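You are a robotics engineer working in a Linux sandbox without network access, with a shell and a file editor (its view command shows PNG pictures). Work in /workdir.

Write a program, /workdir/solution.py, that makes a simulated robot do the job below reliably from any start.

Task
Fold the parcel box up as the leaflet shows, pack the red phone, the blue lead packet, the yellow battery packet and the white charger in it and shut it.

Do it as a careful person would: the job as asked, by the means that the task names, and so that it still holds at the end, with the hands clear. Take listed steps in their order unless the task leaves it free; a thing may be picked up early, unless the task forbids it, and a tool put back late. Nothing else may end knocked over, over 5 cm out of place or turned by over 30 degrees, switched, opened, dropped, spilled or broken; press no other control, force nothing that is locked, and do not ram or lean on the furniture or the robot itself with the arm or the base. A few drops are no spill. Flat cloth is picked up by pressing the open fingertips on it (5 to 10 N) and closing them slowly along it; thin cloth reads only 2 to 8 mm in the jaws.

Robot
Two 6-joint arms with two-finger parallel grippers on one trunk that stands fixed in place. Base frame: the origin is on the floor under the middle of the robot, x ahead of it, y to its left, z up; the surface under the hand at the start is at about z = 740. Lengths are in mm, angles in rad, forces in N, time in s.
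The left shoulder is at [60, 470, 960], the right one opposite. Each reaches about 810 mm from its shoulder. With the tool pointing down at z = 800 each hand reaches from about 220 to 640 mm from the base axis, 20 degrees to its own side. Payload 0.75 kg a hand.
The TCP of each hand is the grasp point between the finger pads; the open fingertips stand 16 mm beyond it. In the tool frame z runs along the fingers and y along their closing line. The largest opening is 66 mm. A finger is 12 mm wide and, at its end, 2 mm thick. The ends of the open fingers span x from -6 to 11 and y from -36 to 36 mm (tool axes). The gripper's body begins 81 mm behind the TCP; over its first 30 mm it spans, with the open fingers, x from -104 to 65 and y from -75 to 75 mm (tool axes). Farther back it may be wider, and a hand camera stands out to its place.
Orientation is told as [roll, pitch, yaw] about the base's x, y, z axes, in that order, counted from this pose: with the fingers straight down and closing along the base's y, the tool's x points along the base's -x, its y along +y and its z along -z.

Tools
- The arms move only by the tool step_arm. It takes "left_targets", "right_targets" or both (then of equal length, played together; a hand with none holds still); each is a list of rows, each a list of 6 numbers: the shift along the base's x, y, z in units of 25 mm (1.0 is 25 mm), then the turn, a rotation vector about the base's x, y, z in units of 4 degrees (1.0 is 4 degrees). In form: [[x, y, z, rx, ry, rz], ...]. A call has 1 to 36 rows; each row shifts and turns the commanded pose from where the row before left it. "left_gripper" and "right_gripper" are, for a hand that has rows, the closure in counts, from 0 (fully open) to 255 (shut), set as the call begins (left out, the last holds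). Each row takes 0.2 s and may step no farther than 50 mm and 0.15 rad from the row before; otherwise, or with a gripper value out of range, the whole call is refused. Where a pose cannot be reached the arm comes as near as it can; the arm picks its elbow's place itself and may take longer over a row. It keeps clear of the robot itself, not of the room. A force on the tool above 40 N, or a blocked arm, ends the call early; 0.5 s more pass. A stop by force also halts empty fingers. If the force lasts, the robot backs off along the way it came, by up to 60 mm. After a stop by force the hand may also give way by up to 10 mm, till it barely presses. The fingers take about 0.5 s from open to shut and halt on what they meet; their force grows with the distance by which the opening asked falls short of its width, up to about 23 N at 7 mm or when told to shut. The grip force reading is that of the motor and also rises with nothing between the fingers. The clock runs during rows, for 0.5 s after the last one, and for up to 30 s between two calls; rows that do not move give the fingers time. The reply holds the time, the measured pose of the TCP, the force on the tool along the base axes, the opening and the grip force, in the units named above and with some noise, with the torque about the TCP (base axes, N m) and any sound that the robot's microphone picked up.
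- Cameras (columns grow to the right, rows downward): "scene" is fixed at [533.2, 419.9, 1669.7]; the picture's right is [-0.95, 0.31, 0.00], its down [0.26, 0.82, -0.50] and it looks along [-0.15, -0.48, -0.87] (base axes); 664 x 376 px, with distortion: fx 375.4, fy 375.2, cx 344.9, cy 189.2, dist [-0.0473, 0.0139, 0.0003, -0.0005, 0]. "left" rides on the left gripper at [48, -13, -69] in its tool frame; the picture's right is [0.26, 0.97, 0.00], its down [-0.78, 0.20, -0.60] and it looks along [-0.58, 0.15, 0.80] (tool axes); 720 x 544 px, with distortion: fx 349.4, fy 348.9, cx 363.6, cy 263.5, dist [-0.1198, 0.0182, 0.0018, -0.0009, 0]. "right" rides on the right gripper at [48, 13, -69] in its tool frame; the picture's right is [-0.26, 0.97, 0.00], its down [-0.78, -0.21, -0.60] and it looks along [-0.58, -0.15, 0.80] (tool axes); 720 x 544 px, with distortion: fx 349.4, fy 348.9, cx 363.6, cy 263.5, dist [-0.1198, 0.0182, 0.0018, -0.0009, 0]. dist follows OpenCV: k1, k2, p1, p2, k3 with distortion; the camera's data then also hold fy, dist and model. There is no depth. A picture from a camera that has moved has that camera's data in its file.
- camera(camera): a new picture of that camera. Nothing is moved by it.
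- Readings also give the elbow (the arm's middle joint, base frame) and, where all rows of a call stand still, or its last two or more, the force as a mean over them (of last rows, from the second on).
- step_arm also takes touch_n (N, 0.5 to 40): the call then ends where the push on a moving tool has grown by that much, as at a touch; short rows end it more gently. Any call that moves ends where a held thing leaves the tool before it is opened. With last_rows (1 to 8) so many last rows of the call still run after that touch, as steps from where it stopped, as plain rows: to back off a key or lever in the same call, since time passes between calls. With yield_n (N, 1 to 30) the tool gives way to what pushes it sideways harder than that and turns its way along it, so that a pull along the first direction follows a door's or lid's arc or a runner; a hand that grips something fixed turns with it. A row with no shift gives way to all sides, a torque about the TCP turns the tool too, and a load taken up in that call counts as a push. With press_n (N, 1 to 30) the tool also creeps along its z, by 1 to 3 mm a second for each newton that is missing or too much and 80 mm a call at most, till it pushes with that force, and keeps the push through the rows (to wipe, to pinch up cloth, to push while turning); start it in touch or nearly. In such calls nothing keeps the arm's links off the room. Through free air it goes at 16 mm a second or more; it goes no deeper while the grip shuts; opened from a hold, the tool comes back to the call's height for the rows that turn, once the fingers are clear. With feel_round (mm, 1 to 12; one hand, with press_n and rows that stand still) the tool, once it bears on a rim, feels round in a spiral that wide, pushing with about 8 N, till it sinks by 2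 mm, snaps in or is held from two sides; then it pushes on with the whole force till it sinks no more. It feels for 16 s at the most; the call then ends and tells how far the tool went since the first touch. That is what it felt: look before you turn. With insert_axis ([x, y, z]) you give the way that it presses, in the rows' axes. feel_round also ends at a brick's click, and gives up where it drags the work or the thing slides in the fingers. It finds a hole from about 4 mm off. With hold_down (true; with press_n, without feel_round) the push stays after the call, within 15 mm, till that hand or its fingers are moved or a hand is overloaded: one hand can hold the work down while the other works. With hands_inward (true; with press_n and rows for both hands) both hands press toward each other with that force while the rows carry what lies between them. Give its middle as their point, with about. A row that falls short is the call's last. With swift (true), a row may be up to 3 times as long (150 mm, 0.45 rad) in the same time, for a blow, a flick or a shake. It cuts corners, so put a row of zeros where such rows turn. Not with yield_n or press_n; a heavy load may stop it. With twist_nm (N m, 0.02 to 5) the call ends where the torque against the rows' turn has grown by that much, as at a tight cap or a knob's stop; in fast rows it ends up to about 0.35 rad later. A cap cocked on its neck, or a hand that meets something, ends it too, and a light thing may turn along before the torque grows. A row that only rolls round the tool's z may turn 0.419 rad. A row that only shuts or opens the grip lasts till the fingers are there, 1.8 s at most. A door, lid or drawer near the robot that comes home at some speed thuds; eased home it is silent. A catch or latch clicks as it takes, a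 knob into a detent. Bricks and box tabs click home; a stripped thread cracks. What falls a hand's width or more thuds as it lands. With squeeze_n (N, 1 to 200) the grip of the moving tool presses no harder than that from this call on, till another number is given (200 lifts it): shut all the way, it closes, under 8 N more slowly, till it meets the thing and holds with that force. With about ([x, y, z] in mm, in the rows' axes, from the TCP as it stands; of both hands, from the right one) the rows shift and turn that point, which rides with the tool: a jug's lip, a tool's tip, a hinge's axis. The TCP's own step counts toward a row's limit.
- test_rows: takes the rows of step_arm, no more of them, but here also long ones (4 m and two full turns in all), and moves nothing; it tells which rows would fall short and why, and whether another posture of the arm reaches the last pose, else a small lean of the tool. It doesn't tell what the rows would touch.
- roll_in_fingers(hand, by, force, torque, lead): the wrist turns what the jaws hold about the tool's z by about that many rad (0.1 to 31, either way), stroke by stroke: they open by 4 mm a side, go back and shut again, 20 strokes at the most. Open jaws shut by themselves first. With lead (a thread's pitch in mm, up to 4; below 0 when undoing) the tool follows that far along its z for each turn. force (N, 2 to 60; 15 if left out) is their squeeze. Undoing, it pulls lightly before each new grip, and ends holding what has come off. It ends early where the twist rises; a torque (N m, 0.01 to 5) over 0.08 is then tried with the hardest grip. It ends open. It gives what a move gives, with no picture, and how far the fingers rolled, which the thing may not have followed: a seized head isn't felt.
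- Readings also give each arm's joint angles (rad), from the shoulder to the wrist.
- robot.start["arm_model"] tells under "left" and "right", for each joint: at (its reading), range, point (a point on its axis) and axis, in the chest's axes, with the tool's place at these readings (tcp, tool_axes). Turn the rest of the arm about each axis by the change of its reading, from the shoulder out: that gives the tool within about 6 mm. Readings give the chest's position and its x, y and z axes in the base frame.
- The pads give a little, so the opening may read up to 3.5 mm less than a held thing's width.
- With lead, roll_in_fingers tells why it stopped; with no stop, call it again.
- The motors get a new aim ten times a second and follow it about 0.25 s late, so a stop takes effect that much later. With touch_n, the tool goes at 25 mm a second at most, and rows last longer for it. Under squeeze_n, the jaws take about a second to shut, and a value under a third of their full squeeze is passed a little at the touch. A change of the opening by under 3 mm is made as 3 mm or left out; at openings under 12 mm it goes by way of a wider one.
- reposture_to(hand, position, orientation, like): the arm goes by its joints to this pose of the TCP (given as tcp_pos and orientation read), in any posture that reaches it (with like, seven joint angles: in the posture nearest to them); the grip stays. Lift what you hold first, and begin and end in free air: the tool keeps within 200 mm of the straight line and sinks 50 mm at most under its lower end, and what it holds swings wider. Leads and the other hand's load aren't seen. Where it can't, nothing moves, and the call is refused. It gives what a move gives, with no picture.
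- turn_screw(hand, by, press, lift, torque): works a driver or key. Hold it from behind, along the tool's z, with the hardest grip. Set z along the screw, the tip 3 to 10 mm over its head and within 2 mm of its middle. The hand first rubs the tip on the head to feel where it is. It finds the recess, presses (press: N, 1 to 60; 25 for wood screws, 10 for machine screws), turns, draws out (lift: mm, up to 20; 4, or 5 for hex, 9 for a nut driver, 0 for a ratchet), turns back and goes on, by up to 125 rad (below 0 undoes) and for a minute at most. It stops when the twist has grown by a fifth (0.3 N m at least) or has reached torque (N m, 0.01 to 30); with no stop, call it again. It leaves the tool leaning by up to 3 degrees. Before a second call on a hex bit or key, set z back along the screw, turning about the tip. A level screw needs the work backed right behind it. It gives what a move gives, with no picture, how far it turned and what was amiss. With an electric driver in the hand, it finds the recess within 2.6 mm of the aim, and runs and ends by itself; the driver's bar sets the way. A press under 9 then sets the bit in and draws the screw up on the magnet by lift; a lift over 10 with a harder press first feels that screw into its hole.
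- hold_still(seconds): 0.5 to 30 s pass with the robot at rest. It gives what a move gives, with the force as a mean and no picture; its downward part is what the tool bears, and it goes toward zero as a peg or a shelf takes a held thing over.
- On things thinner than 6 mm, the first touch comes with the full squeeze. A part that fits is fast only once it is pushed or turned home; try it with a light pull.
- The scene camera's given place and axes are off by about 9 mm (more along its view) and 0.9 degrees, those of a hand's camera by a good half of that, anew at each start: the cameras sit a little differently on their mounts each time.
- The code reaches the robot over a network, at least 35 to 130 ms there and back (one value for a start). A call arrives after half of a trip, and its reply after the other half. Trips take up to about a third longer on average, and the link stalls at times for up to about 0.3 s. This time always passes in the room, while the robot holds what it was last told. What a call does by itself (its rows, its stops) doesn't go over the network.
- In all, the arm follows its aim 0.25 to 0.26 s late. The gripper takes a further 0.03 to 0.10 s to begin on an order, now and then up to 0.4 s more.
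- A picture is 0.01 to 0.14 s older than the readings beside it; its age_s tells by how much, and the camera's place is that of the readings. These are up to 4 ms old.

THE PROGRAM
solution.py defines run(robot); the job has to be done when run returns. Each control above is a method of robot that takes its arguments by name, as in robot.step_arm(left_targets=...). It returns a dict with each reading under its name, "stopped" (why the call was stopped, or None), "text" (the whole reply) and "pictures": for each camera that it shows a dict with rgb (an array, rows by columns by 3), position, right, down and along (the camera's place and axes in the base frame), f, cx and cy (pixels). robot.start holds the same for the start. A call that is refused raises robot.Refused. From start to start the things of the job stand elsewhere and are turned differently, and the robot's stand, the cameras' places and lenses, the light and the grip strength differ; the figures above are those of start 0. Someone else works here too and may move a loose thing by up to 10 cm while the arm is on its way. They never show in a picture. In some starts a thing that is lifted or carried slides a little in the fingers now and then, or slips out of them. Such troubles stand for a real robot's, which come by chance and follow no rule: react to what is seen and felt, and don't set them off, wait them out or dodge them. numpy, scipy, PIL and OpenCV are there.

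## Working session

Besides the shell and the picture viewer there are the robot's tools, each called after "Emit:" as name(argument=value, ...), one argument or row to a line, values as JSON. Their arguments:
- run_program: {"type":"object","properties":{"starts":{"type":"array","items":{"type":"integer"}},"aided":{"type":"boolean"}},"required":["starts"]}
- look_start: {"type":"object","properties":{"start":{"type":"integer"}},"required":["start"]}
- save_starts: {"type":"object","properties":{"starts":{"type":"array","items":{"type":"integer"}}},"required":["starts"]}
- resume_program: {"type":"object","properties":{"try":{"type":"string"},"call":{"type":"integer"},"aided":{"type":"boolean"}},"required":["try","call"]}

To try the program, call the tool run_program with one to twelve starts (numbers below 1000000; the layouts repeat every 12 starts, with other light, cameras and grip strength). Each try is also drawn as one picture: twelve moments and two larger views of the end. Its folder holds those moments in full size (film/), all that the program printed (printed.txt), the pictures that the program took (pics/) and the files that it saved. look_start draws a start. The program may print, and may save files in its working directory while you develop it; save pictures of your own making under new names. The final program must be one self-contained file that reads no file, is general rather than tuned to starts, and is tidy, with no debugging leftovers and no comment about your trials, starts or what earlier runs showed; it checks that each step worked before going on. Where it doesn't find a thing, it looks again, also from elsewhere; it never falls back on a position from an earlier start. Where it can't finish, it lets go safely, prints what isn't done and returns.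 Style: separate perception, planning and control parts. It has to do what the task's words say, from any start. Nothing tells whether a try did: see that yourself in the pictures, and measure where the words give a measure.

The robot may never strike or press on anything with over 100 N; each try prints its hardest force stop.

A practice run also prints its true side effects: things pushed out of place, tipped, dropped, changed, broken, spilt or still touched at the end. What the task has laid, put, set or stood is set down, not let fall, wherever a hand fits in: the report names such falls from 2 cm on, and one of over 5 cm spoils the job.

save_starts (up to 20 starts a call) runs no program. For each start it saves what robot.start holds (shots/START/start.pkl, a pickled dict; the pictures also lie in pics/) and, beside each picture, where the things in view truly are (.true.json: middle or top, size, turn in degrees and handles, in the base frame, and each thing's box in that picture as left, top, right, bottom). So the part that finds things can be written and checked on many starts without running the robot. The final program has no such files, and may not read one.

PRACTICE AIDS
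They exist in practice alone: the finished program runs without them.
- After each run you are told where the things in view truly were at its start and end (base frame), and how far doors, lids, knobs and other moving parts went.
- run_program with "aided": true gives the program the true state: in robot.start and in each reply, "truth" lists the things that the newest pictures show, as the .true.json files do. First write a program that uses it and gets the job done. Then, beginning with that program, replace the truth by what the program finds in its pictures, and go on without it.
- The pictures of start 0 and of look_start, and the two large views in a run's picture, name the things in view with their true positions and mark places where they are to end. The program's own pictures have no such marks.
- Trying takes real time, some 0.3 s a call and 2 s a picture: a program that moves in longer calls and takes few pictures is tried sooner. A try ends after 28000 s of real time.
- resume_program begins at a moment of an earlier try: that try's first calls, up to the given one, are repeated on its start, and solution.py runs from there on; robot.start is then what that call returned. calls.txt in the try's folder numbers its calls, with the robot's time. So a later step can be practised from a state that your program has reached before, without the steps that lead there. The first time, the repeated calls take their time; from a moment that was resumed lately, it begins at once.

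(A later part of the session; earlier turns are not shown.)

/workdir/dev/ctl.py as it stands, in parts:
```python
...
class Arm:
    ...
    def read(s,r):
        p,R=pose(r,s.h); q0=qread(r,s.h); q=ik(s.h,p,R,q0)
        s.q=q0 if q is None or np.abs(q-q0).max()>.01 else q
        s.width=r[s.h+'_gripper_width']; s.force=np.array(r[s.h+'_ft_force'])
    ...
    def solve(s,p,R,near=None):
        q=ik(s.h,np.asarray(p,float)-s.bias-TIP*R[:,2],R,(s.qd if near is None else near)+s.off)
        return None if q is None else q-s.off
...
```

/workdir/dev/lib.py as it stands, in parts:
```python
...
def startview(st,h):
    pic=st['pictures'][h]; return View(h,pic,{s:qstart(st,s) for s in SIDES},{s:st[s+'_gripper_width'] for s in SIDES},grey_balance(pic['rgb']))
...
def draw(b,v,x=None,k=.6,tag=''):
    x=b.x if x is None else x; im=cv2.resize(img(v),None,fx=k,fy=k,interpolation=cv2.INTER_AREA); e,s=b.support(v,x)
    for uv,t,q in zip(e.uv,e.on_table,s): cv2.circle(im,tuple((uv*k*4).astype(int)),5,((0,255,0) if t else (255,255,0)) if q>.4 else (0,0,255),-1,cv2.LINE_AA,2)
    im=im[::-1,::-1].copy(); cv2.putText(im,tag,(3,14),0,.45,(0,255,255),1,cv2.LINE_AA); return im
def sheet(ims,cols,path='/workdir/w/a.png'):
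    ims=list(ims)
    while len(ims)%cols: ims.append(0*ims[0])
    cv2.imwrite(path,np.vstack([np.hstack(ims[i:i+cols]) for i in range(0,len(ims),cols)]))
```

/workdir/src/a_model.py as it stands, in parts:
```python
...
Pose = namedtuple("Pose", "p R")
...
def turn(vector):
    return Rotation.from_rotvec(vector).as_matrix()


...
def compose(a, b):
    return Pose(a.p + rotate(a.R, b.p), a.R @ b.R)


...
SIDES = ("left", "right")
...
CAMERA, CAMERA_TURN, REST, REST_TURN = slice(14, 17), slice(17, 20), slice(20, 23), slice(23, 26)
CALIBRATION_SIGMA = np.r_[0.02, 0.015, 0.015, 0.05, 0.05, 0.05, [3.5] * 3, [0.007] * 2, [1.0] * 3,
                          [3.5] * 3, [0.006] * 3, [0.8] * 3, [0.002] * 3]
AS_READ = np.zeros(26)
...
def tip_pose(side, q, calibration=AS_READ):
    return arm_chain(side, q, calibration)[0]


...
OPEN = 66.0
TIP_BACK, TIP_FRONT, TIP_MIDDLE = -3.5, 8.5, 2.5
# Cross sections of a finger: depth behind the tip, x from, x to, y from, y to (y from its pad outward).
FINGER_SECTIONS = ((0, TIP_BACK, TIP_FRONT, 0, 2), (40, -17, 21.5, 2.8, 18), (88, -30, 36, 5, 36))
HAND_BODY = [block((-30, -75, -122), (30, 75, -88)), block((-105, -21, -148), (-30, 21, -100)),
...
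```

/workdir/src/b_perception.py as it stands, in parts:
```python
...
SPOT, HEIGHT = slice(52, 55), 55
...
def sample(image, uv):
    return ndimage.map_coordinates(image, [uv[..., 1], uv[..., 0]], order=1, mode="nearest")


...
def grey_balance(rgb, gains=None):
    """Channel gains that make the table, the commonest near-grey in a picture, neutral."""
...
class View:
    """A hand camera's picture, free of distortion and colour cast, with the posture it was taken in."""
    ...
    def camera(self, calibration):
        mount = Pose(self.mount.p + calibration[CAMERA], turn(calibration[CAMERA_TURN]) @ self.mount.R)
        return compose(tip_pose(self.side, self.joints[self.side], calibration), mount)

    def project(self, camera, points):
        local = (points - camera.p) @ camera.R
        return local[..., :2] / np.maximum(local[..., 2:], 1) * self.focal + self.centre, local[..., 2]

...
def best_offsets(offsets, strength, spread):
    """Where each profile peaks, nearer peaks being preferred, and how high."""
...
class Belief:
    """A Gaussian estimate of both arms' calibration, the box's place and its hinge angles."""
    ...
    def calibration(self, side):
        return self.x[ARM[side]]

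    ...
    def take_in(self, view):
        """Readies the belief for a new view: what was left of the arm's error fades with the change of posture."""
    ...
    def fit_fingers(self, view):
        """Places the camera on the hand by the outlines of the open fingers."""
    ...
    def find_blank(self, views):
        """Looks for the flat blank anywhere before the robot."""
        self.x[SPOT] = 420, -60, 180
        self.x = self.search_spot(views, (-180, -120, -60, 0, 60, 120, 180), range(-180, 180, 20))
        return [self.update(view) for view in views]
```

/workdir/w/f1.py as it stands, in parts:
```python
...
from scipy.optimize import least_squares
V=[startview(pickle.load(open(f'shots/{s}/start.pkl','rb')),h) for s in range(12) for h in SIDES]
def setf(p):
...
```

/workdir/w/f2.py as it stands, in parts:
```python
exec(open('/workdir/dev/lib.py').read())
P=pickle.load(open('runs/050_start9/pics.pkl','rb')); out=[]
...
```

View /workdir/w/a.png

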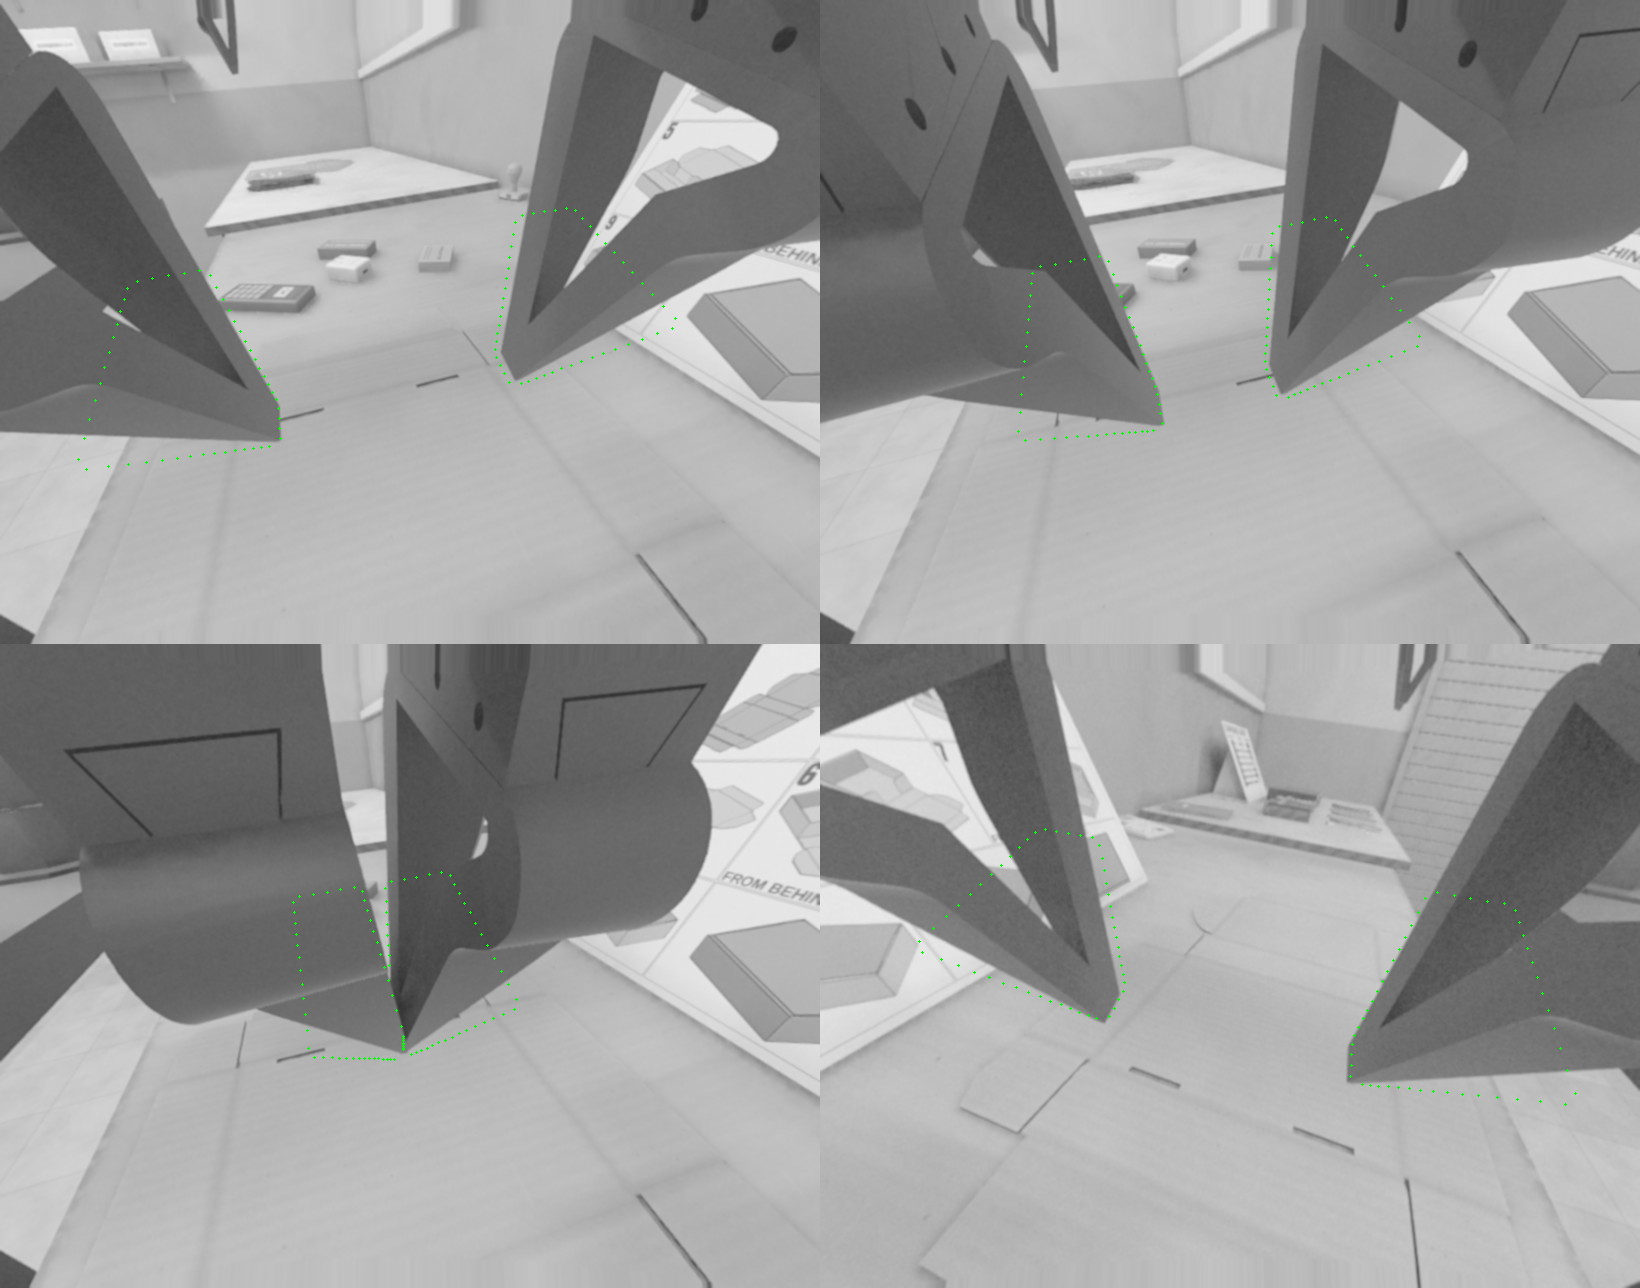

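```bash
cd /workdir; cat > w/f3.py <<'EOF'
exec(open('/workdir/dev/lib.py').read())
from scipy.optimize import least_squares
G=[[startview(pickle.load(open(f'shots/{s}/start.pkl','rb')),h)] for s in range(12) for h in SIDES]
for s in (3,9):
    P=pickle.load(open(f'runs/050_start{s}/pics.pkl','rb'))
    for ii in((43,42,0,10),(87,86,44,54)): G.append([View(P[i]['c'],P[i]['pic'],P[i]['q'],P[i]['width'],grey_balance(P[i]['pic']['rgb'])) for i in ii])
del P
def lines(p):
    return [np.array([[p[0],p[7],0],[p[3],p[5],-40]]),np.array([[p[0],p[7],0],[p[1],p[7],0]]),np.array([[p[1],p[2],0],[p[4],p[6],-40]])]
def cam(v,m): return Pose(v.mount.p+m[:3],turn(m[3:]*1e-3)@v.mount.R)
def pts(v,p,m):
    out=[]
    for s in(-1,1):
        for k,L in enumerate(lines(p)):
            L=L*[1,s,1]+[0,s*v.widths[v.side]/2,0]; t=np.linspace(.05,.75,10) if k!=1 else np.linspace(.25,.75,4)
            uv,d=v.project(cam(v,m),L[0]+t[:,None]*(L[1]-L[0])); a=uv[-1]-uv[0]; n=a[::-1]*[1,-1]/np.linalg.norm(a)
            c=v.project(cam(v,m),np.array([2.5,s*(v.widths[v.side]/2+6),-25.]))[0]
            if n@(c-uv[0])>0: n=-n
            o=np.arange(-12,13); l=np.exp(sample(v.light,uv[:,None]+o[:,None]*n)); mm,pk=best_offsets(o,ndimage.gaussian_filter1d(l,1,axis=1,order=1),np.full(len(l),8.))
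            out.append((s,k,(uv+mm[:,None]*n)[pk>12],d[pk>12]))
    return out
p=np.array([-3.5,8.5,2,-17,21.5,2.8,18,0]); M=[]
for g in G:
    b=Belief(); b.fit_fingers(g[0]); M.append(b.calibration(g[0].side)[14:20]*[1,1,1,1e3,1e3,1e3])
M=np.array(M)
def rv_(v,obs,p,m):
    r=[]; Ls=lines(p); c=cam(v,m)
    for s,k,uv,d in obs:
        e=v.project(c,Ls[k]*[1,s,1]+[0,s*v.widths[v.side]/2,0])[0]; a=e[1]-e[0]; n=a[::-1]*[1,-1]/np.linalg.norm(a); r.append((uv-e[0])@n*d/v.focal[0])
    return np.concatenate(r)
for it in range(3):
    O=[[pts(v,p,m) for v in g] for g,m in zip(G,M)]
    def res(x):
        p=x[:8]; M=x[8:].reshape(-1,6)
        return np.concatenate([rv_(v,o,p,m)/.25 for g,oo,m in zip(G,O,M) for v,o in zip(g,oo)]+[(M/[3.5,3.5,3.5,6,6,6]).ravel()])
    n0=[len(rv_(v,o,p,m)) for g,oo,m in zip(G,O,M) for v,o in zip(g,oo)]; gi=np.repeat([i for i,g in enumerate(G) for v in g],n0); gi=np.r_[gi,np.repeat(np.arange(len(G)),6)]
    S=np.c_[np.ones((len(gi),8)),gi[:,None]==np.repeat(np.arange(len(G)),6)]
    x=np.r_[p,M.ravel()]
    for k in range(6):
        r=res(x); J=np.zeros(S.shape)
        for j in range(8): J[:,j]=(res(x+1e-3*np.eye(len(x))[j])-r)/1e-3
        for j in range(6):
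            d=np.zeros(len(x)); d[8+j::6]=1e-3; J[:,8+j::6]=((res(x+d)-r)/1e-3)[:,None]*S[:,8+j::6]
        w=1/(1+(r/1.5)**2); w[-6*len(G):]=1; H=(J.T*w)@J; x=x-np.linalg.solve(H,(J.T*w)@r)
    p=x[:8]; M=x[8:].reshape(-1,6); print(np.round(p,2).tolist(),np.sqrt(np.diag(np.linalg.inv(H)))[:14].round(2).tolist(),'med res mm',np.median(np.abs(r))*.25)
print(M[-4:]); print('motion (-2.7,1.0,1.3) (-3.2,-0.5,5.8) (-1.1,-3.6,-6.1) (-2.4,1.2,0.5)'); print(M[:24].mean(0),M[:24].std(0)); print(M[[7,6,19,18]]); print(M[:24,:3].T)
EOF
time python w/f3.py
```

```text
[0.56, 10.24, 2.67, -14.18, 18.71, 4.15, 19.84, -0.0] [0.68, 0.68, 0.41, 0.71, 0.7, 0.12, 0.83, 0.06, 0.74, 0.46, 0.35, 4.19, 4.79, 2.71] med res mm 0.06005852387627236
[0.52, 10.18, 2.95, -14.25, 18.28, 4.2, 20.29, -0.01] [0.68, 0.68, 0.36, 0.7, 0.68, 0.12, 0.56, 0.06, 0.71, 0.46, 0.31, 4.13, 4.1, 2.53] med res mm 0.03973339754002361
[0.52, 10.17, 2.96, -14.28, 18.26, 4.22, 20.37, -0.01] [0.68, 0.68, 0.37, 0.7, 0.68, 0.12, 0.55, 0.06, 0.71, 0.46, 0.3, 4.13, 4.1, 2.53] med res mm 0.03726155124301726
[[ -1.3   2.4   3.    5.    2.9   9.8]
 [ -1.1  -1.9   4.9 -16.7   6.    0.2]
 [  0.9  -3.   -4.2  -3.6   3.9   4. ]
 [ -0.2   0.9  -0.6  -0.4   1.4   7.4]]
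motion (-2.7,1.0,1.3) (-3.2,-0.5,5.8) (-1.1,-3.6,-6.1) (-2.4,1.2,0.5)
[ 0.1  1.3  1.6 -1.  -0.5 -0.1] [3.1 2.7 5.8 3.6 2.8 4.7]
[[-1.1  1.6  2.7 -4.1  1.4  3.4]
 [-0.6 -0.7  4.7 -5.7  3.6  8. ]
 [ 0.9 -2.9 -4.4 -2.6  1.8  5.3]
 [-0.1  0.6 -0.9 -2.2  0.2  5.5]]
[[ -2.3  -4.7  -2.3  -3.2   0.5  -6.   -0.6  -1.1   1.8  -2.3  -2.7   6.    5.4   4.2  -2.1   4.4   3.2  -2.5  -0.1   0.9   1.3   0.3   1.    2.4]
 [ -0.4  -2.2   1.9   4.7  -1.4   3.8  -0.7   1.6  -0.2  -1.5   5.    5.    4.1   1.1   6.8   0.8   3.4   0.3   0.6  -2.9   0.1  -0.1  -2.9   3.8]
 [  2.3  10.7  -0.5  -3.1   2.4  11.6   4.7   2.7   2.9   1.7   0.6   1.7  -0.2  -4.3   5.5  -5.4   2.8  15.1  -0.9  -4.4   5.5 -13.5  -1.2   2.3]]
real	0m4.448s
user	0m5.612s
sys	0m0.511s
```

```bash
cd /workdir; python - <<'EOF'
import re
s=open('src/a_model.py').read()
s=s.replace("TIP_BACK, TIP_FRONT, TIP_MIDDLE = -3.5, 8.5, 2.5","TIP_BACK, TIP_FRONT, TIP_MIDDLE = -1.7, 8.0, 3.1")
s=s.replace("((0, TIP_BACK, TIP_FRONT, 0, 2), (40, -17, 21.5, 2.8, 18), (88, -30, 36, 5, 36))","((0, TIP_BACK, TIP_FRONT, 0, 3), (40, -16.5, 16.1, 4.2, 20.4), (88, -30, 36, 5, 38))")
s=s.replace("[3.5] * 3, [0.006] * 3, [0.8] * 3","3.5, 3.5, 7.0, [0.006] * 3, [0.8] * 3")
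open('src/a_model.py','w').write(s)
s=open('src/b_perception.py').read()
s=s.replace("mount = Pose(self.mount.p + calibration[CAMERA], turn(calibration[CAMERA_TURN]) @ self.mount.R)\n        return compose(tip_pose(self.side, self.joints[self.side], calibration), mount)",
"mount = compose(self.mount, Pose(calibration[CAMERA], turn(calibration[CAMERA_TURN])))\n        return compose(tip_pose(self.side, self.joints[self.side], calibration), mount)")
open('src/b_perception.py','w').write(s)
EOF
cat > w/p1.py <<'EOF'
exec(open('/workdir/dev/lib.py').read())
import json
ims=[]
for s in map(int,sys.argv[1:]):
    st=pickle.load(open(f'shots/{s}/start.pkl','rb')); b=Belief(); V=[startview(st,h) for h in SIDES]; t0=time.time()
    for v in V: b.fit_fingers(v); b.take_in(v)
    t1=time.time(); ok=b.find_blank(V)
    tr=[t for f in glob.glob(f'shots/{s}/pics/*.true.json') for t in (lambda j:j if isinstance(j,list) else j.get('things',[]))(json.load(open(f))) if t['name']=='parcel box']
    print(s,ok,b.spot,b.x[HEIGHT].round(1),tr[0]['centre'],tr[0]['yaw'],'t %.1f %.1f'%(t1-t0,time.time()-t1),[b.calibration(h)[14:17] for h in SIDES])
    ims+=[draw(b,v,k=.4,tag=f'{s} {v.side}') for v in V]
sheet(ims,6)
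EOF
ls shots/0 shots/0/pics; time python w/p1.py 0 1 2 3 4 5 6 7 8 9 10 11
```

```text
shots/0:
pics
start.pkl

shots/0/pics:
000_left.json
000_left.png
000_left.true.json
000_right.json
000_right.png
000_right.true.json
000_scene.json
000_scene.png
000_scene.true.json
0 [True, True] [ 302.6 -143.4  115.8] 739.8 [303.0, -151.0, 741.0] 115.0 t 0.2 0.8 [array([-1.7,  2.2,  4.4]), array([-0.3, -0.4, 12.8])]
1 [True, True] [442.3 -58.2 187.2] 740.1 [444.0, -53.0, 741.0] -171.0 t 0.1 0.8 [array([0.8, 4.2, 2.6]), array([6.1, 5.1, 0. ])]
2 [True, True] [349.4 -37.4 161.4] 739.9 [350.0, -34.0, 741.0] 162.0 t 0.1 0.7 [array([-1.5, -0.3,  2.6]), array([ 5.9, -1.6, 13.5])]
3 [True, True] [ 403.3 -128.1  206.8] 740.7 [401.0, -126.0, 741.0] -155.0 t 0.1 0.7 [array([-1.3, -1. ,  5.2]), array([2.3, 0.3, 3.8])]
4 [True, True] [ 317.2 -185.8  334. ] 740.4 [411.0, -31.0, 741.0] 153.0 t 0.2 1.1 [array([-0.1, -1. ,  2.5]), array([-0.1,  2.9,  4.2])]
5 [True, True] [ 337.9 -112.9  190. ] 739.4 [348.0, -112.0, 741.0] -169.0 t 0.2 1.2 [array([3.8, 4.5, 4.1]), array([ 3.7, -4.7, -1.7])]
6 [True, True] [ 336.6 -171.6  180.5] 740.1 [346.0, -171.0, 741.0] -177.0 t 0.3 1.1 [array([ 4.8, -1.5, -1.4]), array([ 0.4,  0.9, -4.8])]
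7 [True, True] [373.1  -9.5 185.5] 740.2 [374.0, -13.0, 741.0] -173.0 t 0.2 0.8 [array([5.3, 1.4, 7.9]), array([ 0.1,  1.4, -5.7])]
8 [True, True] [ 387.5 -165.9  166.9] 740.4 [379.0, -165.0, 741.0] 166.0 t 0.1 0.8 [array([ 3.4, -1.7,  2.2]), array([ 1.5, -5.7, 14.7])]
9 [True, False] [ 346.9 -178.4  339.5] 740.0 [432.0, -58.0, 741.0] 178.0 t 0.5 2.6 [array([-0.1,  2.3,  0.8]), array([-2.5,  4. , -2.3])]
10 [True, True] [ 442.9 -154.7  210.9] 740.1 [449.0, -155.0, 741.0] -150.0 t 0.1 0.8 [array([ 0. , -2.5,  4.9]), array([ 0.2,  8.9, -9.7])]
11 [True, True] [ 429.7 -138.1  174.5] 740.4 [431.0, -116.0, 741.0] 178.0 t 0.2 1.0 [array([-2.8,  0.9, -0.7]), array([ 3.5, -2. ,  1.1])]
real	0m16.707s
user	0m18.535s
sys	0m0.180s
```

View /workdir/w/a.png

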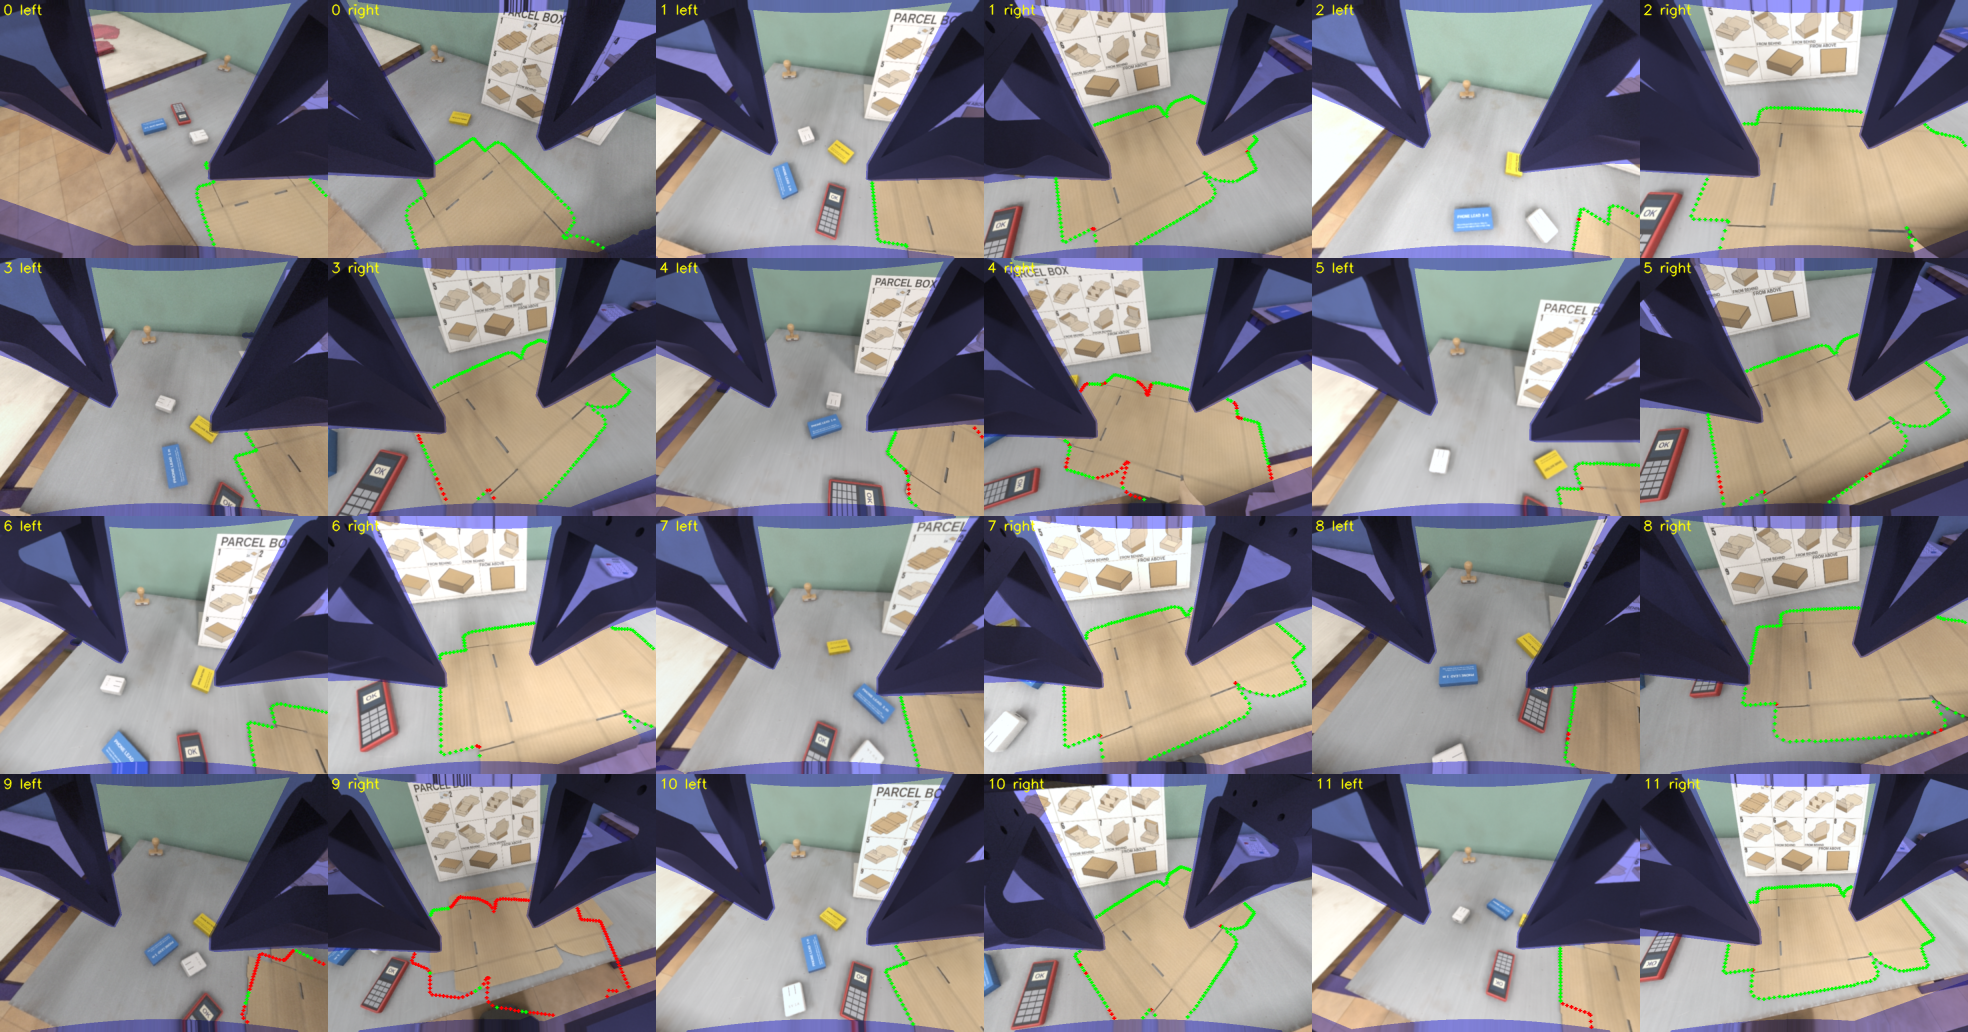

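```bash
cd /workdir; for r in 039 041 045 046; do echo "=== $r"; cat runs/${r}_start7/solution.py | tail -n +4| cut -c1-300; done; for r in 044 045 046 047 049; do echo "== $r"; cut -c1-230 runs/${r}_start7/printed.txt | sed 's/\[4[0-9. ]*741\.0\]//; s/err \[[^]]*\]//' ; done; ls runs/049_start7 runs/049_start7/pics; tail -5 runs/049_start7/calls.txt | cut -c1-200
```

```text
=== 039
    g=Rig(robot,('038_start7',283)); h='left'; r='right'
    try:
        boxpose(g,'left'); R=tool(90,33); Q=lambda y,z,F=0:W(g,[-8,y,z],R,(3,0,0),(0,0,-F))
        g.go(h,*Q(110,110)[:2],grip=0); g.line(h,[Q(128,72)],free=True)
        g.line(h,[Q(137,62),Q(157.5,36),Q(164,8),Q(164,5.6),Q(164,5.6,20)],step=6); g.say('flat',h)
        g.go(r,*W(g,[120,252,60],hand(0,-2,1))[:2],grip=0); local(g,r)
        lift(g,r,(98,255),0,47.5,1,'wing',d=10,ro=32); over(g,r,(98,255),0,47.5,1,17,170,6,'wing')
        g.look(r)
    finally: g.save()
=== 041
    g=Rig(robot,('039_start7',287)); h='left'; r='right'
    try:
        boxpose(g,'left'); g.arm[r].bias=np.array([-2.,-4,0])
        lift(g,r,(98,255),0,47.5,1,'wing',d=10,ro=32); over(g,r,(98,255),0,47.5,1,17,170,6,'wing')
        rise(g,r,40); rise(g,h,8); R=tool(90,33); Q=lambda y,z,F=0:W(g,[8,y,z],R,(3,0,0),(0,0,-F)); g.line(h,[Q(164,13),Q(164,5.6),Q(164,5.6,20)],step=6); g.say('flat',h)
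        g.arm[r].bias=np.array([-4.,0,0])
        lift(g,r,(-98,255),180,47.5,-1,'wing2',d=10,ro=32); over(g,r,(-98,255),180,47.5,-1,17,170,6,'wing2')
        g.look(r)
    finally: g.save()
=== 045
    g=Rig(robot,('044_start7',342)); h='left'; r='right'
    try:
        boxpose(g,r); g.st.update(bp=np.array([408,121,740.]),yaw=178)
        RP=lambda al,F=0:W(g,lidpt(90,90-al,114-(30-al)*.45),tool(-90,49+(30-al)*.05),(9,0,0),(0,0,-F))
        LP=lambda al,ph,o=1.3:W(g,flappt(al,ph,23,o),tool(90,62),(3,0,0))
        g.line(r,[RP(38),RP(30)]); g.say('30',r); g.look(h)
        g.line(h,[LP(30,58,14)],free=True); g.look(h)
        g.line(h,[LP(30,58),LP(29,80),LP(27,100),LP(25,115)],step=4); g.say('flap',h)
        g.play({h:g.qpath(h,[LP(a,115) for a in (22,19,16,14)],step=20),r:g.qpath(r,[RP(a) for a in (22,19,16,14)],step=30,turn=9)}); g.say('in',h); g.look(h)
        g.line(h,[LP(14,100,4),LP(14,90,40)]); g.say('off',h)
        g.line(r,[RP(8),RP(3),RP(0),RP(-1,6)]+[RP(-1,6)]*15,step=5); g.say('shut',r)
        rise(g,r,60); g.say('free',r); robot.hold_still(seconds=10); g.done(); g.look(h); g.say('end',r); g.look('scene')
    finally: g.save()
=== 046
    g=Rig(robot,('044_start7',342)); h='left'; r='right'
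    try:
        g.st.update(bp=np.array([408,121,740.]),yaw=178)
        RP=lambda al,F=0:W(g,lidpt(90,90-al,104),tool(-90,52),(9,0,0),(0,0,-F))
        LP=lambda al,ph,l=25,o=1.3:W(g,flappt(al,ph,l,o),tool(90,62),(-3,0,0))
        LQ=lambda y,z:W(g,[0,y,z],tool(90,62),(-3,0,0))
        g.line(h,[LQ(-110,50),LQ(-92,40)],free=True,step=15); g.line(h,[LQ(-82,40)]); g.say('block',h)
        for al in (40,34,28):
            g.line(r,[RP(al)]); g.say(f'{al}',r)
        g.look(h); sync(g)
        g.line(h,[LQ(-125,45),LQ(-125,105),LP(28,58,25,14)],free=True,step=14); g.look(h)
        g.line(h,[LP(28,58),LP(28,80),LP(28,100),LP(28,112)],step=4); g.say('flap',h); g.say('',r,False)
        g.play({h:g.qpath(h,[LP(24,112,28),LP(20,112,31),LQ(-66,72)],step=20),r:g.qpath(r,[RP(a) for a in (24,20,17)],step=30,turn=9)}); g.say('in',h); g.say('',r,False)
        g.play({h:g.qpath(h,[LQ(-68,72),LQ(-70,72)],step=20),r:g.qpath(r,[RP(a) for a in (13,9)],step=30,turn=9)}); g.say('in',h); g.say('',r,False); g.look(h)
        g.line(h,[LQ(-90,76),LQ(-140,95)]); g.say('off',h)
        g.line(r,[RP(3),RP(0),RP(-1,6)]+[RP(-1,6)]*15,step=5); g.say('shut',r)
        rise(g,r,90); g.say('free',r); robot.hold_still(seconds=10); g.done(); g.look(h); g.say('end',r); g.look('scene')
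    finally: g.save()
== 044
#327 flap r [ 407.5 -168.3  792.2]  F [-3.6 -2.2 12.6] w 22.8 g 0.1 [406.0, 97.0, 741.0] 179.0 0 iw=100 lbe=88 llw=100 ls=89 lf=104 rlw=100 rs=89 wt=79
#328 flap rest r [ 403.1 -233.8  855.8]  F [ 6.5  3.4 -4.1] w 23.7 g 0.2 [406.0, 97.0, 742.0] 179.0 0 iw=100 lbe=88 llw=100 ls=89 lf=58 rlw=100 rs=89 wt=79
#331 free l [406.4 224.6 871.3]  F [ 6.  -2.  -4.3] w 30.0 g 0.1 [406.0, 96.0, 741.0] 179.0 0 fw=90 iw=100 lbe=88 llw=100 ls=89 lid=4 lf=58 rlw=100 rs=89 wt=79
#336 under r [ 401.4 -172.9  785.4]  F [-5.7 -3.3  4.3] w 39.6 g 0.0 [407.0, 109.0, 741.0] 179.0 0 bw=8 fw=90 iw=100 lbe=88 llw=100 ls=89 lid=6 lf=58 rlw=100 rs=89 wt=79
#337 (45, 15) r [402.9 -91.1 888.4]  F [-1.5 -1.7 -4. ] w 39.6 g 0.1 [408.0, 121.0, 741.0] 178.0 0 bw=39 fw=90 iw=100 lbe=88 llw=100 ls=89 lid=14 lf=58 rlw=100 rs=89 wt=79
#338 (90, 20) r [406.4  56.6 920.9]  F [-6.2 -7.4  2.3] w 39.6 g 0.1 [408.0, 121.0, 741.0] 178.0 0 bw=79 fw=90 iw=100 lbe=89 llw=100 lid=22 lf=58 rbe=89 rlw=100 rs=89 wt=79
#339 (90, 40) r [407.9  96.5 900.9]  F [-7.7 -8.5  2.8] w 39.6 g 0.0 [408.0, 121.0, 741.0] 178.0 0 bw=90 fw=90 iw=100 lbe=90 llw=100 ls=89 lid=26 lf=58 rbe=90 rlw=100 wt=79
#340 (90, 58) r [408.3 123.8 873.6]  F [ -7.7 -10.5   1.9] w 39.6 g 0.1 [408.0, 121.0, 741.0] 178.0 0 bw=90 fw=90 iw=100 lbe=90 llw=100 ls=89 lid=46 lf=58 rbe=90 rlw=99 wt=79
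== 045
no truth
#344 30 r [411.2 143.8 868.7]  F [ -8.9 -11.8   2.3] w 39.6 g 0.0 None None None bw=90 iw=100 llw=100 lid=48 lf=58 rlw=99 rs=89
#348 flap l [410.6 179.9 840.8]  F [-5.2  4.6  4.2] w 30.0 g 0.2 [418.0, 144.0, 741.0] 177.0 0 bw=86 fw=90 iw=100 lbe=89 llw=100 ls=89 lid=52 lf=124 rlw=99 rs=89 wt=79
#349 in l [409.5 184.4 810.3]  F [-4.5  3.2  1.7] w 30.0 g 0.3 [417.0, 142.0, 741.0] 177.0 0 bw=85 fw=90 iw=100 lbe=89 llw=100 ls=89 lid=68 lf=127 rlw=99 rs=89 wt=79
#351 off l [410.3 229.9 823.5]  F [ 5.9 -0.8 -6. ] w 30.0 g 0.0 None None None bw=85 fw=90 iw=100 lbe=89 llw=100 ls=89 lid=70 lf=64 rbe=89 rlw=99 rs=89 wt=79
#352 shut r [411.1 142.8 801.2]  F [-1.5 -1.5  8.4] w 39.6 g 0.1 None None None bw=88 fw=90 iw=100 lbe=90 llw=99 ls=89 lid=93 lf=-46 rbe=90 rlw=98 rs=89 wt=79
#353 free r [410.  144.5 861.1]  F [-2.6 -0.9 -5. ] w 39.6 g 0.1 None None None bw=87 fw=90 iw=100 lbe=89 llw=99 ls=89 lid=81 rbe=89 rlw=98 rs=89 wt=79
#355 end r [410.  144.5 861.1]  F [-2.6 -0.9 -5. ] w 39.6 g 0.1 None None None bw=87 fw=90 iw=100 lbe=89 llw=99 ls=89 lid=81 rbe=89 rlw=98 rs=89 wt=79
== 046
#344 block l [411.9 206.1 775.6]  F [-5.2  4.7  3.3] w 30.0 g 0.0 [408.0, 117.0, 741.0] 178.0 0 bw=90 fw=90 iw=100 lbe=90 llw=100 ls=89 lid=48 lf=58 rlw=99 rs=89 wt=79
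#345 40 r [408.7 123.4 870.3]  F [ 9.2 10.5 -1.5] w 39.6 g 0.2 [408.0, 116.0, 741.0] 178.0 0 bw=90 fw=90 iw=100 lbe=90 llw=100 ls=89 lid=49 lf=58 rlw=99 rs=89 wt=79
#346 34 r [410.9 129.3 866.6]  F [ -8.4 -11.3   3.5] w 39.6 g 0.2 [408.0, 116.0, 741.0] 178.0 0 bw=90 fw=90 iw=100 lbe=90 llw=100 ls=89 lid=53 lf=58 rlw=99 rs=89 wt=79
#347 28 r [411. 135. 858.]  F [ -7.4 -10.4   3.4] w 39.6 g 0.1 [408.0, 116.0, 741.0] 178.0 0 bw=90 fw=90 iw=100 lbe=90 llw=100 ls=89 lid=58 lf=58 rlw=99 rs=89 wt=79
#351 flap l [410.8 176.1 840. ]  F [-5.3  3.8  5.6] w 30.0 g 0.1 [408.0, 104.0, 741.0] 177.0 0 bw=85 fw=90 iw=100 llw=100 ls=89 lid=70 lf=83 rlw=99 rs=89 wt=79
#351  r [410.1 136.8 857.3]  F [-4.7 -6.   3.1] w 39.6 g 0.0
#352 in l [412.4 182.6 811.3]  F [-7.   1.7  7.6] w 30.2 g 1.1 [408.0, 100.0, 741.0] 177.0 0 bw=86 fw=90 iw=100 llw=100 ls=89 lid=78 lf=78 rlw=99 rs=89 wt=79
#352  r [409.7 139.4 838.6]  F [-6.1 -8.2  2.3] w 39.6 g 0.1
#353 in l [411.3 186.6 808.9]  F [ 3.5  0.2 -0.3] w 30.0 g 0.0 [408.0, 100.0, 741.0] 177.0 0 bw=88 fw=90 iw=100 llw=100 ls=89 lid=80 lf=67 rlw=99 rs=89 wt=79
#353  r [411.  143.3 826.6]  F [ -7.4 -10.4   4.4] w 39.6 g 0.1
#355 off l [411.4 255.1 833.7]  F [ 6.4 -1.3 -5.6] w 30.0 g 0.0 [408.0, 100.0, 741.0] 177.0 0 bw=89 fw=90 iw=100 llw=100 lid=80 lf=58 rlw=99 rs=89 wt=79
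#356 shut r [410.3 144.3 807.6]  F [ 0.  -1.8  9.4] w 39.6 g 0.0 [408.0, 100.0, 741.0] 177.0 0 bw=90 fw=90 iw=100 llw=99 lid=87 lf=24 rlw=99 rs=89 wt=79
#357 free r [407.5 145.2 891.7]  F [-2.3 -2.  -5.6] w 39.6 g 0.0 [408.0, 100.0, 741.0] 177.0 0 bw=83 fw=90 iw=100 llw=99 lid=61 lf=43 rlw=99 rs=89 wt=79
#359 end r [407.5 145.2 891.7]  F [-2.3 -2.  -5.6] w 39.6 g 0.0 [408.0, 100.0, 741.0] 177.0 0 bw=83 fw=90 iw=100 llw=99 lid=61 lf=43 rlw=99 rs=89 wt=79
== 047
#348 rel r [401.6 -72.8 867.8]  F [ 6.5  6.  -4.8] w 39.6 g 0.0 [408.0, 115.0, 741.0] 178.0 0 bw=46 fw=90 iw=100 lbe=88 llw=100 ls=89 lid=28 lf=58 rlw=99 rs=89 wt=79
#351 45 r [410.   43.7 811. ]  F [-7.1 -7.4  4. ] w 65.7 g 0.7 [408.0, 115.0, 741.0] 178.0 0 bw=87 fw=90 iw=100 lbe=89 llw=100 ls=89 lid=42 rbe=89 rlw=99 wt=79
#352 30 r [410.8  53.2 802.2]  F [-6.  -7.8  4.4] w 65.8 g 0.5 [408.0, 115.0, 741.0] 178.0 0 bw=90 fw=90 iw=100 lbe=90 llw=100 lid=52 lf=58 rbe=90 rlw=99 wt=79
#352  l [412.2 204.3 774.4]  F [-1.1  2.1  1.7] w 30.0 g 0.0
#356 flap l [411.3 175.6 837.9]  F [-4.5  3.4  3.2] w 30.0 g 0.1 [410.0, 116.0, 741.0] 178.0 0 bw=90 fw=90 iw=100 lbe=90 llw=100 ls=89 lid=53 lf=102 rbe=90 rlw=99 wt=79
#356  r [412.3  53.7 802.1]  F [-2.9 -4.6  3.1] w 65.7 g 0.0
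#357 in l [411.6 183.4 809.8]  F [-4.1  1.8  4.6] w 30.0 g 0.1 [410.0, 116.0, 741.0] 178.0 0 bw=85 fw=90 iw=100 lbe=89 llw=100 ls=89 lid=69 lf=96 rbe=89 rlw=99 wt=79
#358 10 r [411.4  56.4 795.8]  F [ -8.5 -10.7   8.3] w 65.9 g 1.1 [410.0, 116.0, 741.0] 178.0 0 bw=90 fw=90 iw=100 lbe=90 llw=100 ls=89 lid=64 lf=101 rbe=90 rlw=99 wt=79
#360 off l [411.9 253.8 833.5]  F [ 5.8 -1.3 -5.9] w 30.0 g 0.0 [410.0, 116.0, 741.0] 178.0 0 bw=90 fw=90 iw=100 lbe=90 llw=100 ls=89 lid=68 lf=59 rbe=90 rlw=99 rs=89 wt=79
#361 shut r [411.2  58.4 780.7]  F [-3.9 -6.1  5.3] w 66.0 g 1.0 [410.0, 116.0, 741.0] 178.0 0 bw=90 fw=90 iw=100 lbe=90 llw=100 ls=89 lid=84 lf=53 rbe=90 rlw=99 rs=89 wt=79
#362 free r [407.9  54.7 860.3]  F [-2.3 -2.3 -4.7] w 65.7 g 0.0 [409.0, 117.0, 741.0] 178.0 0 bw=70 fw=90 iw=100 lbe=88 llw=100 ls=89 lid=55 lf=52 rbe=88 rlw=99 rs=89 wt=79
#364 end r [407.9  54.7 860.3]  F [-2.3 -2.3 -4.7] w 65.7 g 0.0 [409.0, 117.0, 741.0] 178.0 0 bw=70 fw=90 iw=100 lbe=88 llw=100 ls=89 lid=55 lf=52 rbe=88 rlw=99 rs=89 wt=79
== 049
#357 (34, 66, 32, 37) l [413.2 161.4 865.5]  F [ 7.2 -6.1 -0.8] w 60.1 g 0.2 None None None bw=90 iw=100 llw=100 lid=56 lf=68 rlw=99 rs=89
#358 (31, 80, 33, 36) l [413.5 162.8 855. ]  F [ 8.2 -4.8 -1.4] w 54.2 g 0.7 None None None bw=86 iw=100 llw=100 lid=64 lf=76 rlw=99 rs=89
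#359 (29, 95, 34, 35) l [413.7 160.1 848.2]  F [ 7.  -3.  -0.4] w 48.5 g 0.6 None None None bw=85 iw=100 llw=100 lid=68 lf=91 rlw=99 rs=89
#360 (27, 110, 35, 33) l [414.5 158.9 843.1]  F [4.1 0.3 0.3] w 41.9 g 1.1 None None None bw=85 iw=100 llw=100 lid=69 lf=103 rlw=99 rs=89
#361 (21, 110, 35, 31) l [414.5 163.1 827.9]  F [1.6 3.4 5.5] w 41.9 g 0.7 None None None bw=86 iw=100 llw=99 lid=74 lf=103 rlw=99 rs=89
#362 (17, 107, 35, 29) l [414.4 164.6 820.7]  F [1.9 1.  4.6] w 40.0 g 2.7 None None None bw=86 iw=100 llw=99 lid=77 lf=104 rlw=99 rs=89
#363 (12, 101, 35, 24) l [414.3 167.9 812. ]  F [-6.4  6.1  4.7] w 40.0 g 2.9 None None None bw=87 iw=100 llw=99 lid=82 lf=97 rlw=99 rs=89
#366 open l [414.  185.4 813.8]  F [ 7.2 -6.5 -1.6] w 66.0 g 0.0 [409.0, 114.0, 741.0] 178.0 0 bw=87 fw=90 iw=100 llw=99 ls=89 lid=83 lf=93 rlw=99 rs=89 wt=79
#367 shut l [413.2 190.8 789.5]  F [ 0.3 -0.4  8.2] w 66.0 g 0.0 [409.0, 114.0, 741.0] 178.0 0 bw=89 fw=90 iw=100 llw=99 ls=90 lid=94 lf=86 rlw=99 rs=90 wt=79
#368 free r [405.8 -50.  890.4]  F [ 7.7  7.5 -2.2] w 65.7 g 0.1 [409.0, 114.0, 741.0] 178.0 0 bw=89 fw=90 iw=100 llw=99 ls=90 lid=94 lf=86 rlw=99 rs=90 wt=79
#369 free l [413.7 190.2 895.2]  F [ 1.8 -0.3 -3.5] w 66.0 g 0.1 [409.0, 114.0, 741.0] 178.0 0 bw=88 fw=90 iw=100 llw=99 ls=90 lid=95 lf=85 rlw=99 rs=90 wt=79
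#371 end r [405.4 -51.  890.3]  F [ 6.3  5.7 -3.2] w 65.7 g 0.1 [409.0, 114.0, 741.0] 178.0 0 bw=88 fw=90 iw=100 llw=99 ls=90 lid=95 lf=85 rlw=99 rs=90 wt=79
runs/049_start7:
calls.txt
film
film.png
pics
pics.pkl
printed.txt
snap.pkl
solution.py

runs/049_start7/pics:
436_left.json
436_left.png
445_left.json
445_left.png
453_left.json
453_left.png
454_right.json
454_right.png
455_scene.json
455_scene.png
369 858.6 s step_arm
370 884.1 s hold_still
371 884.2 s camera
372 884.3 s camera
373 884.4 s camera
```

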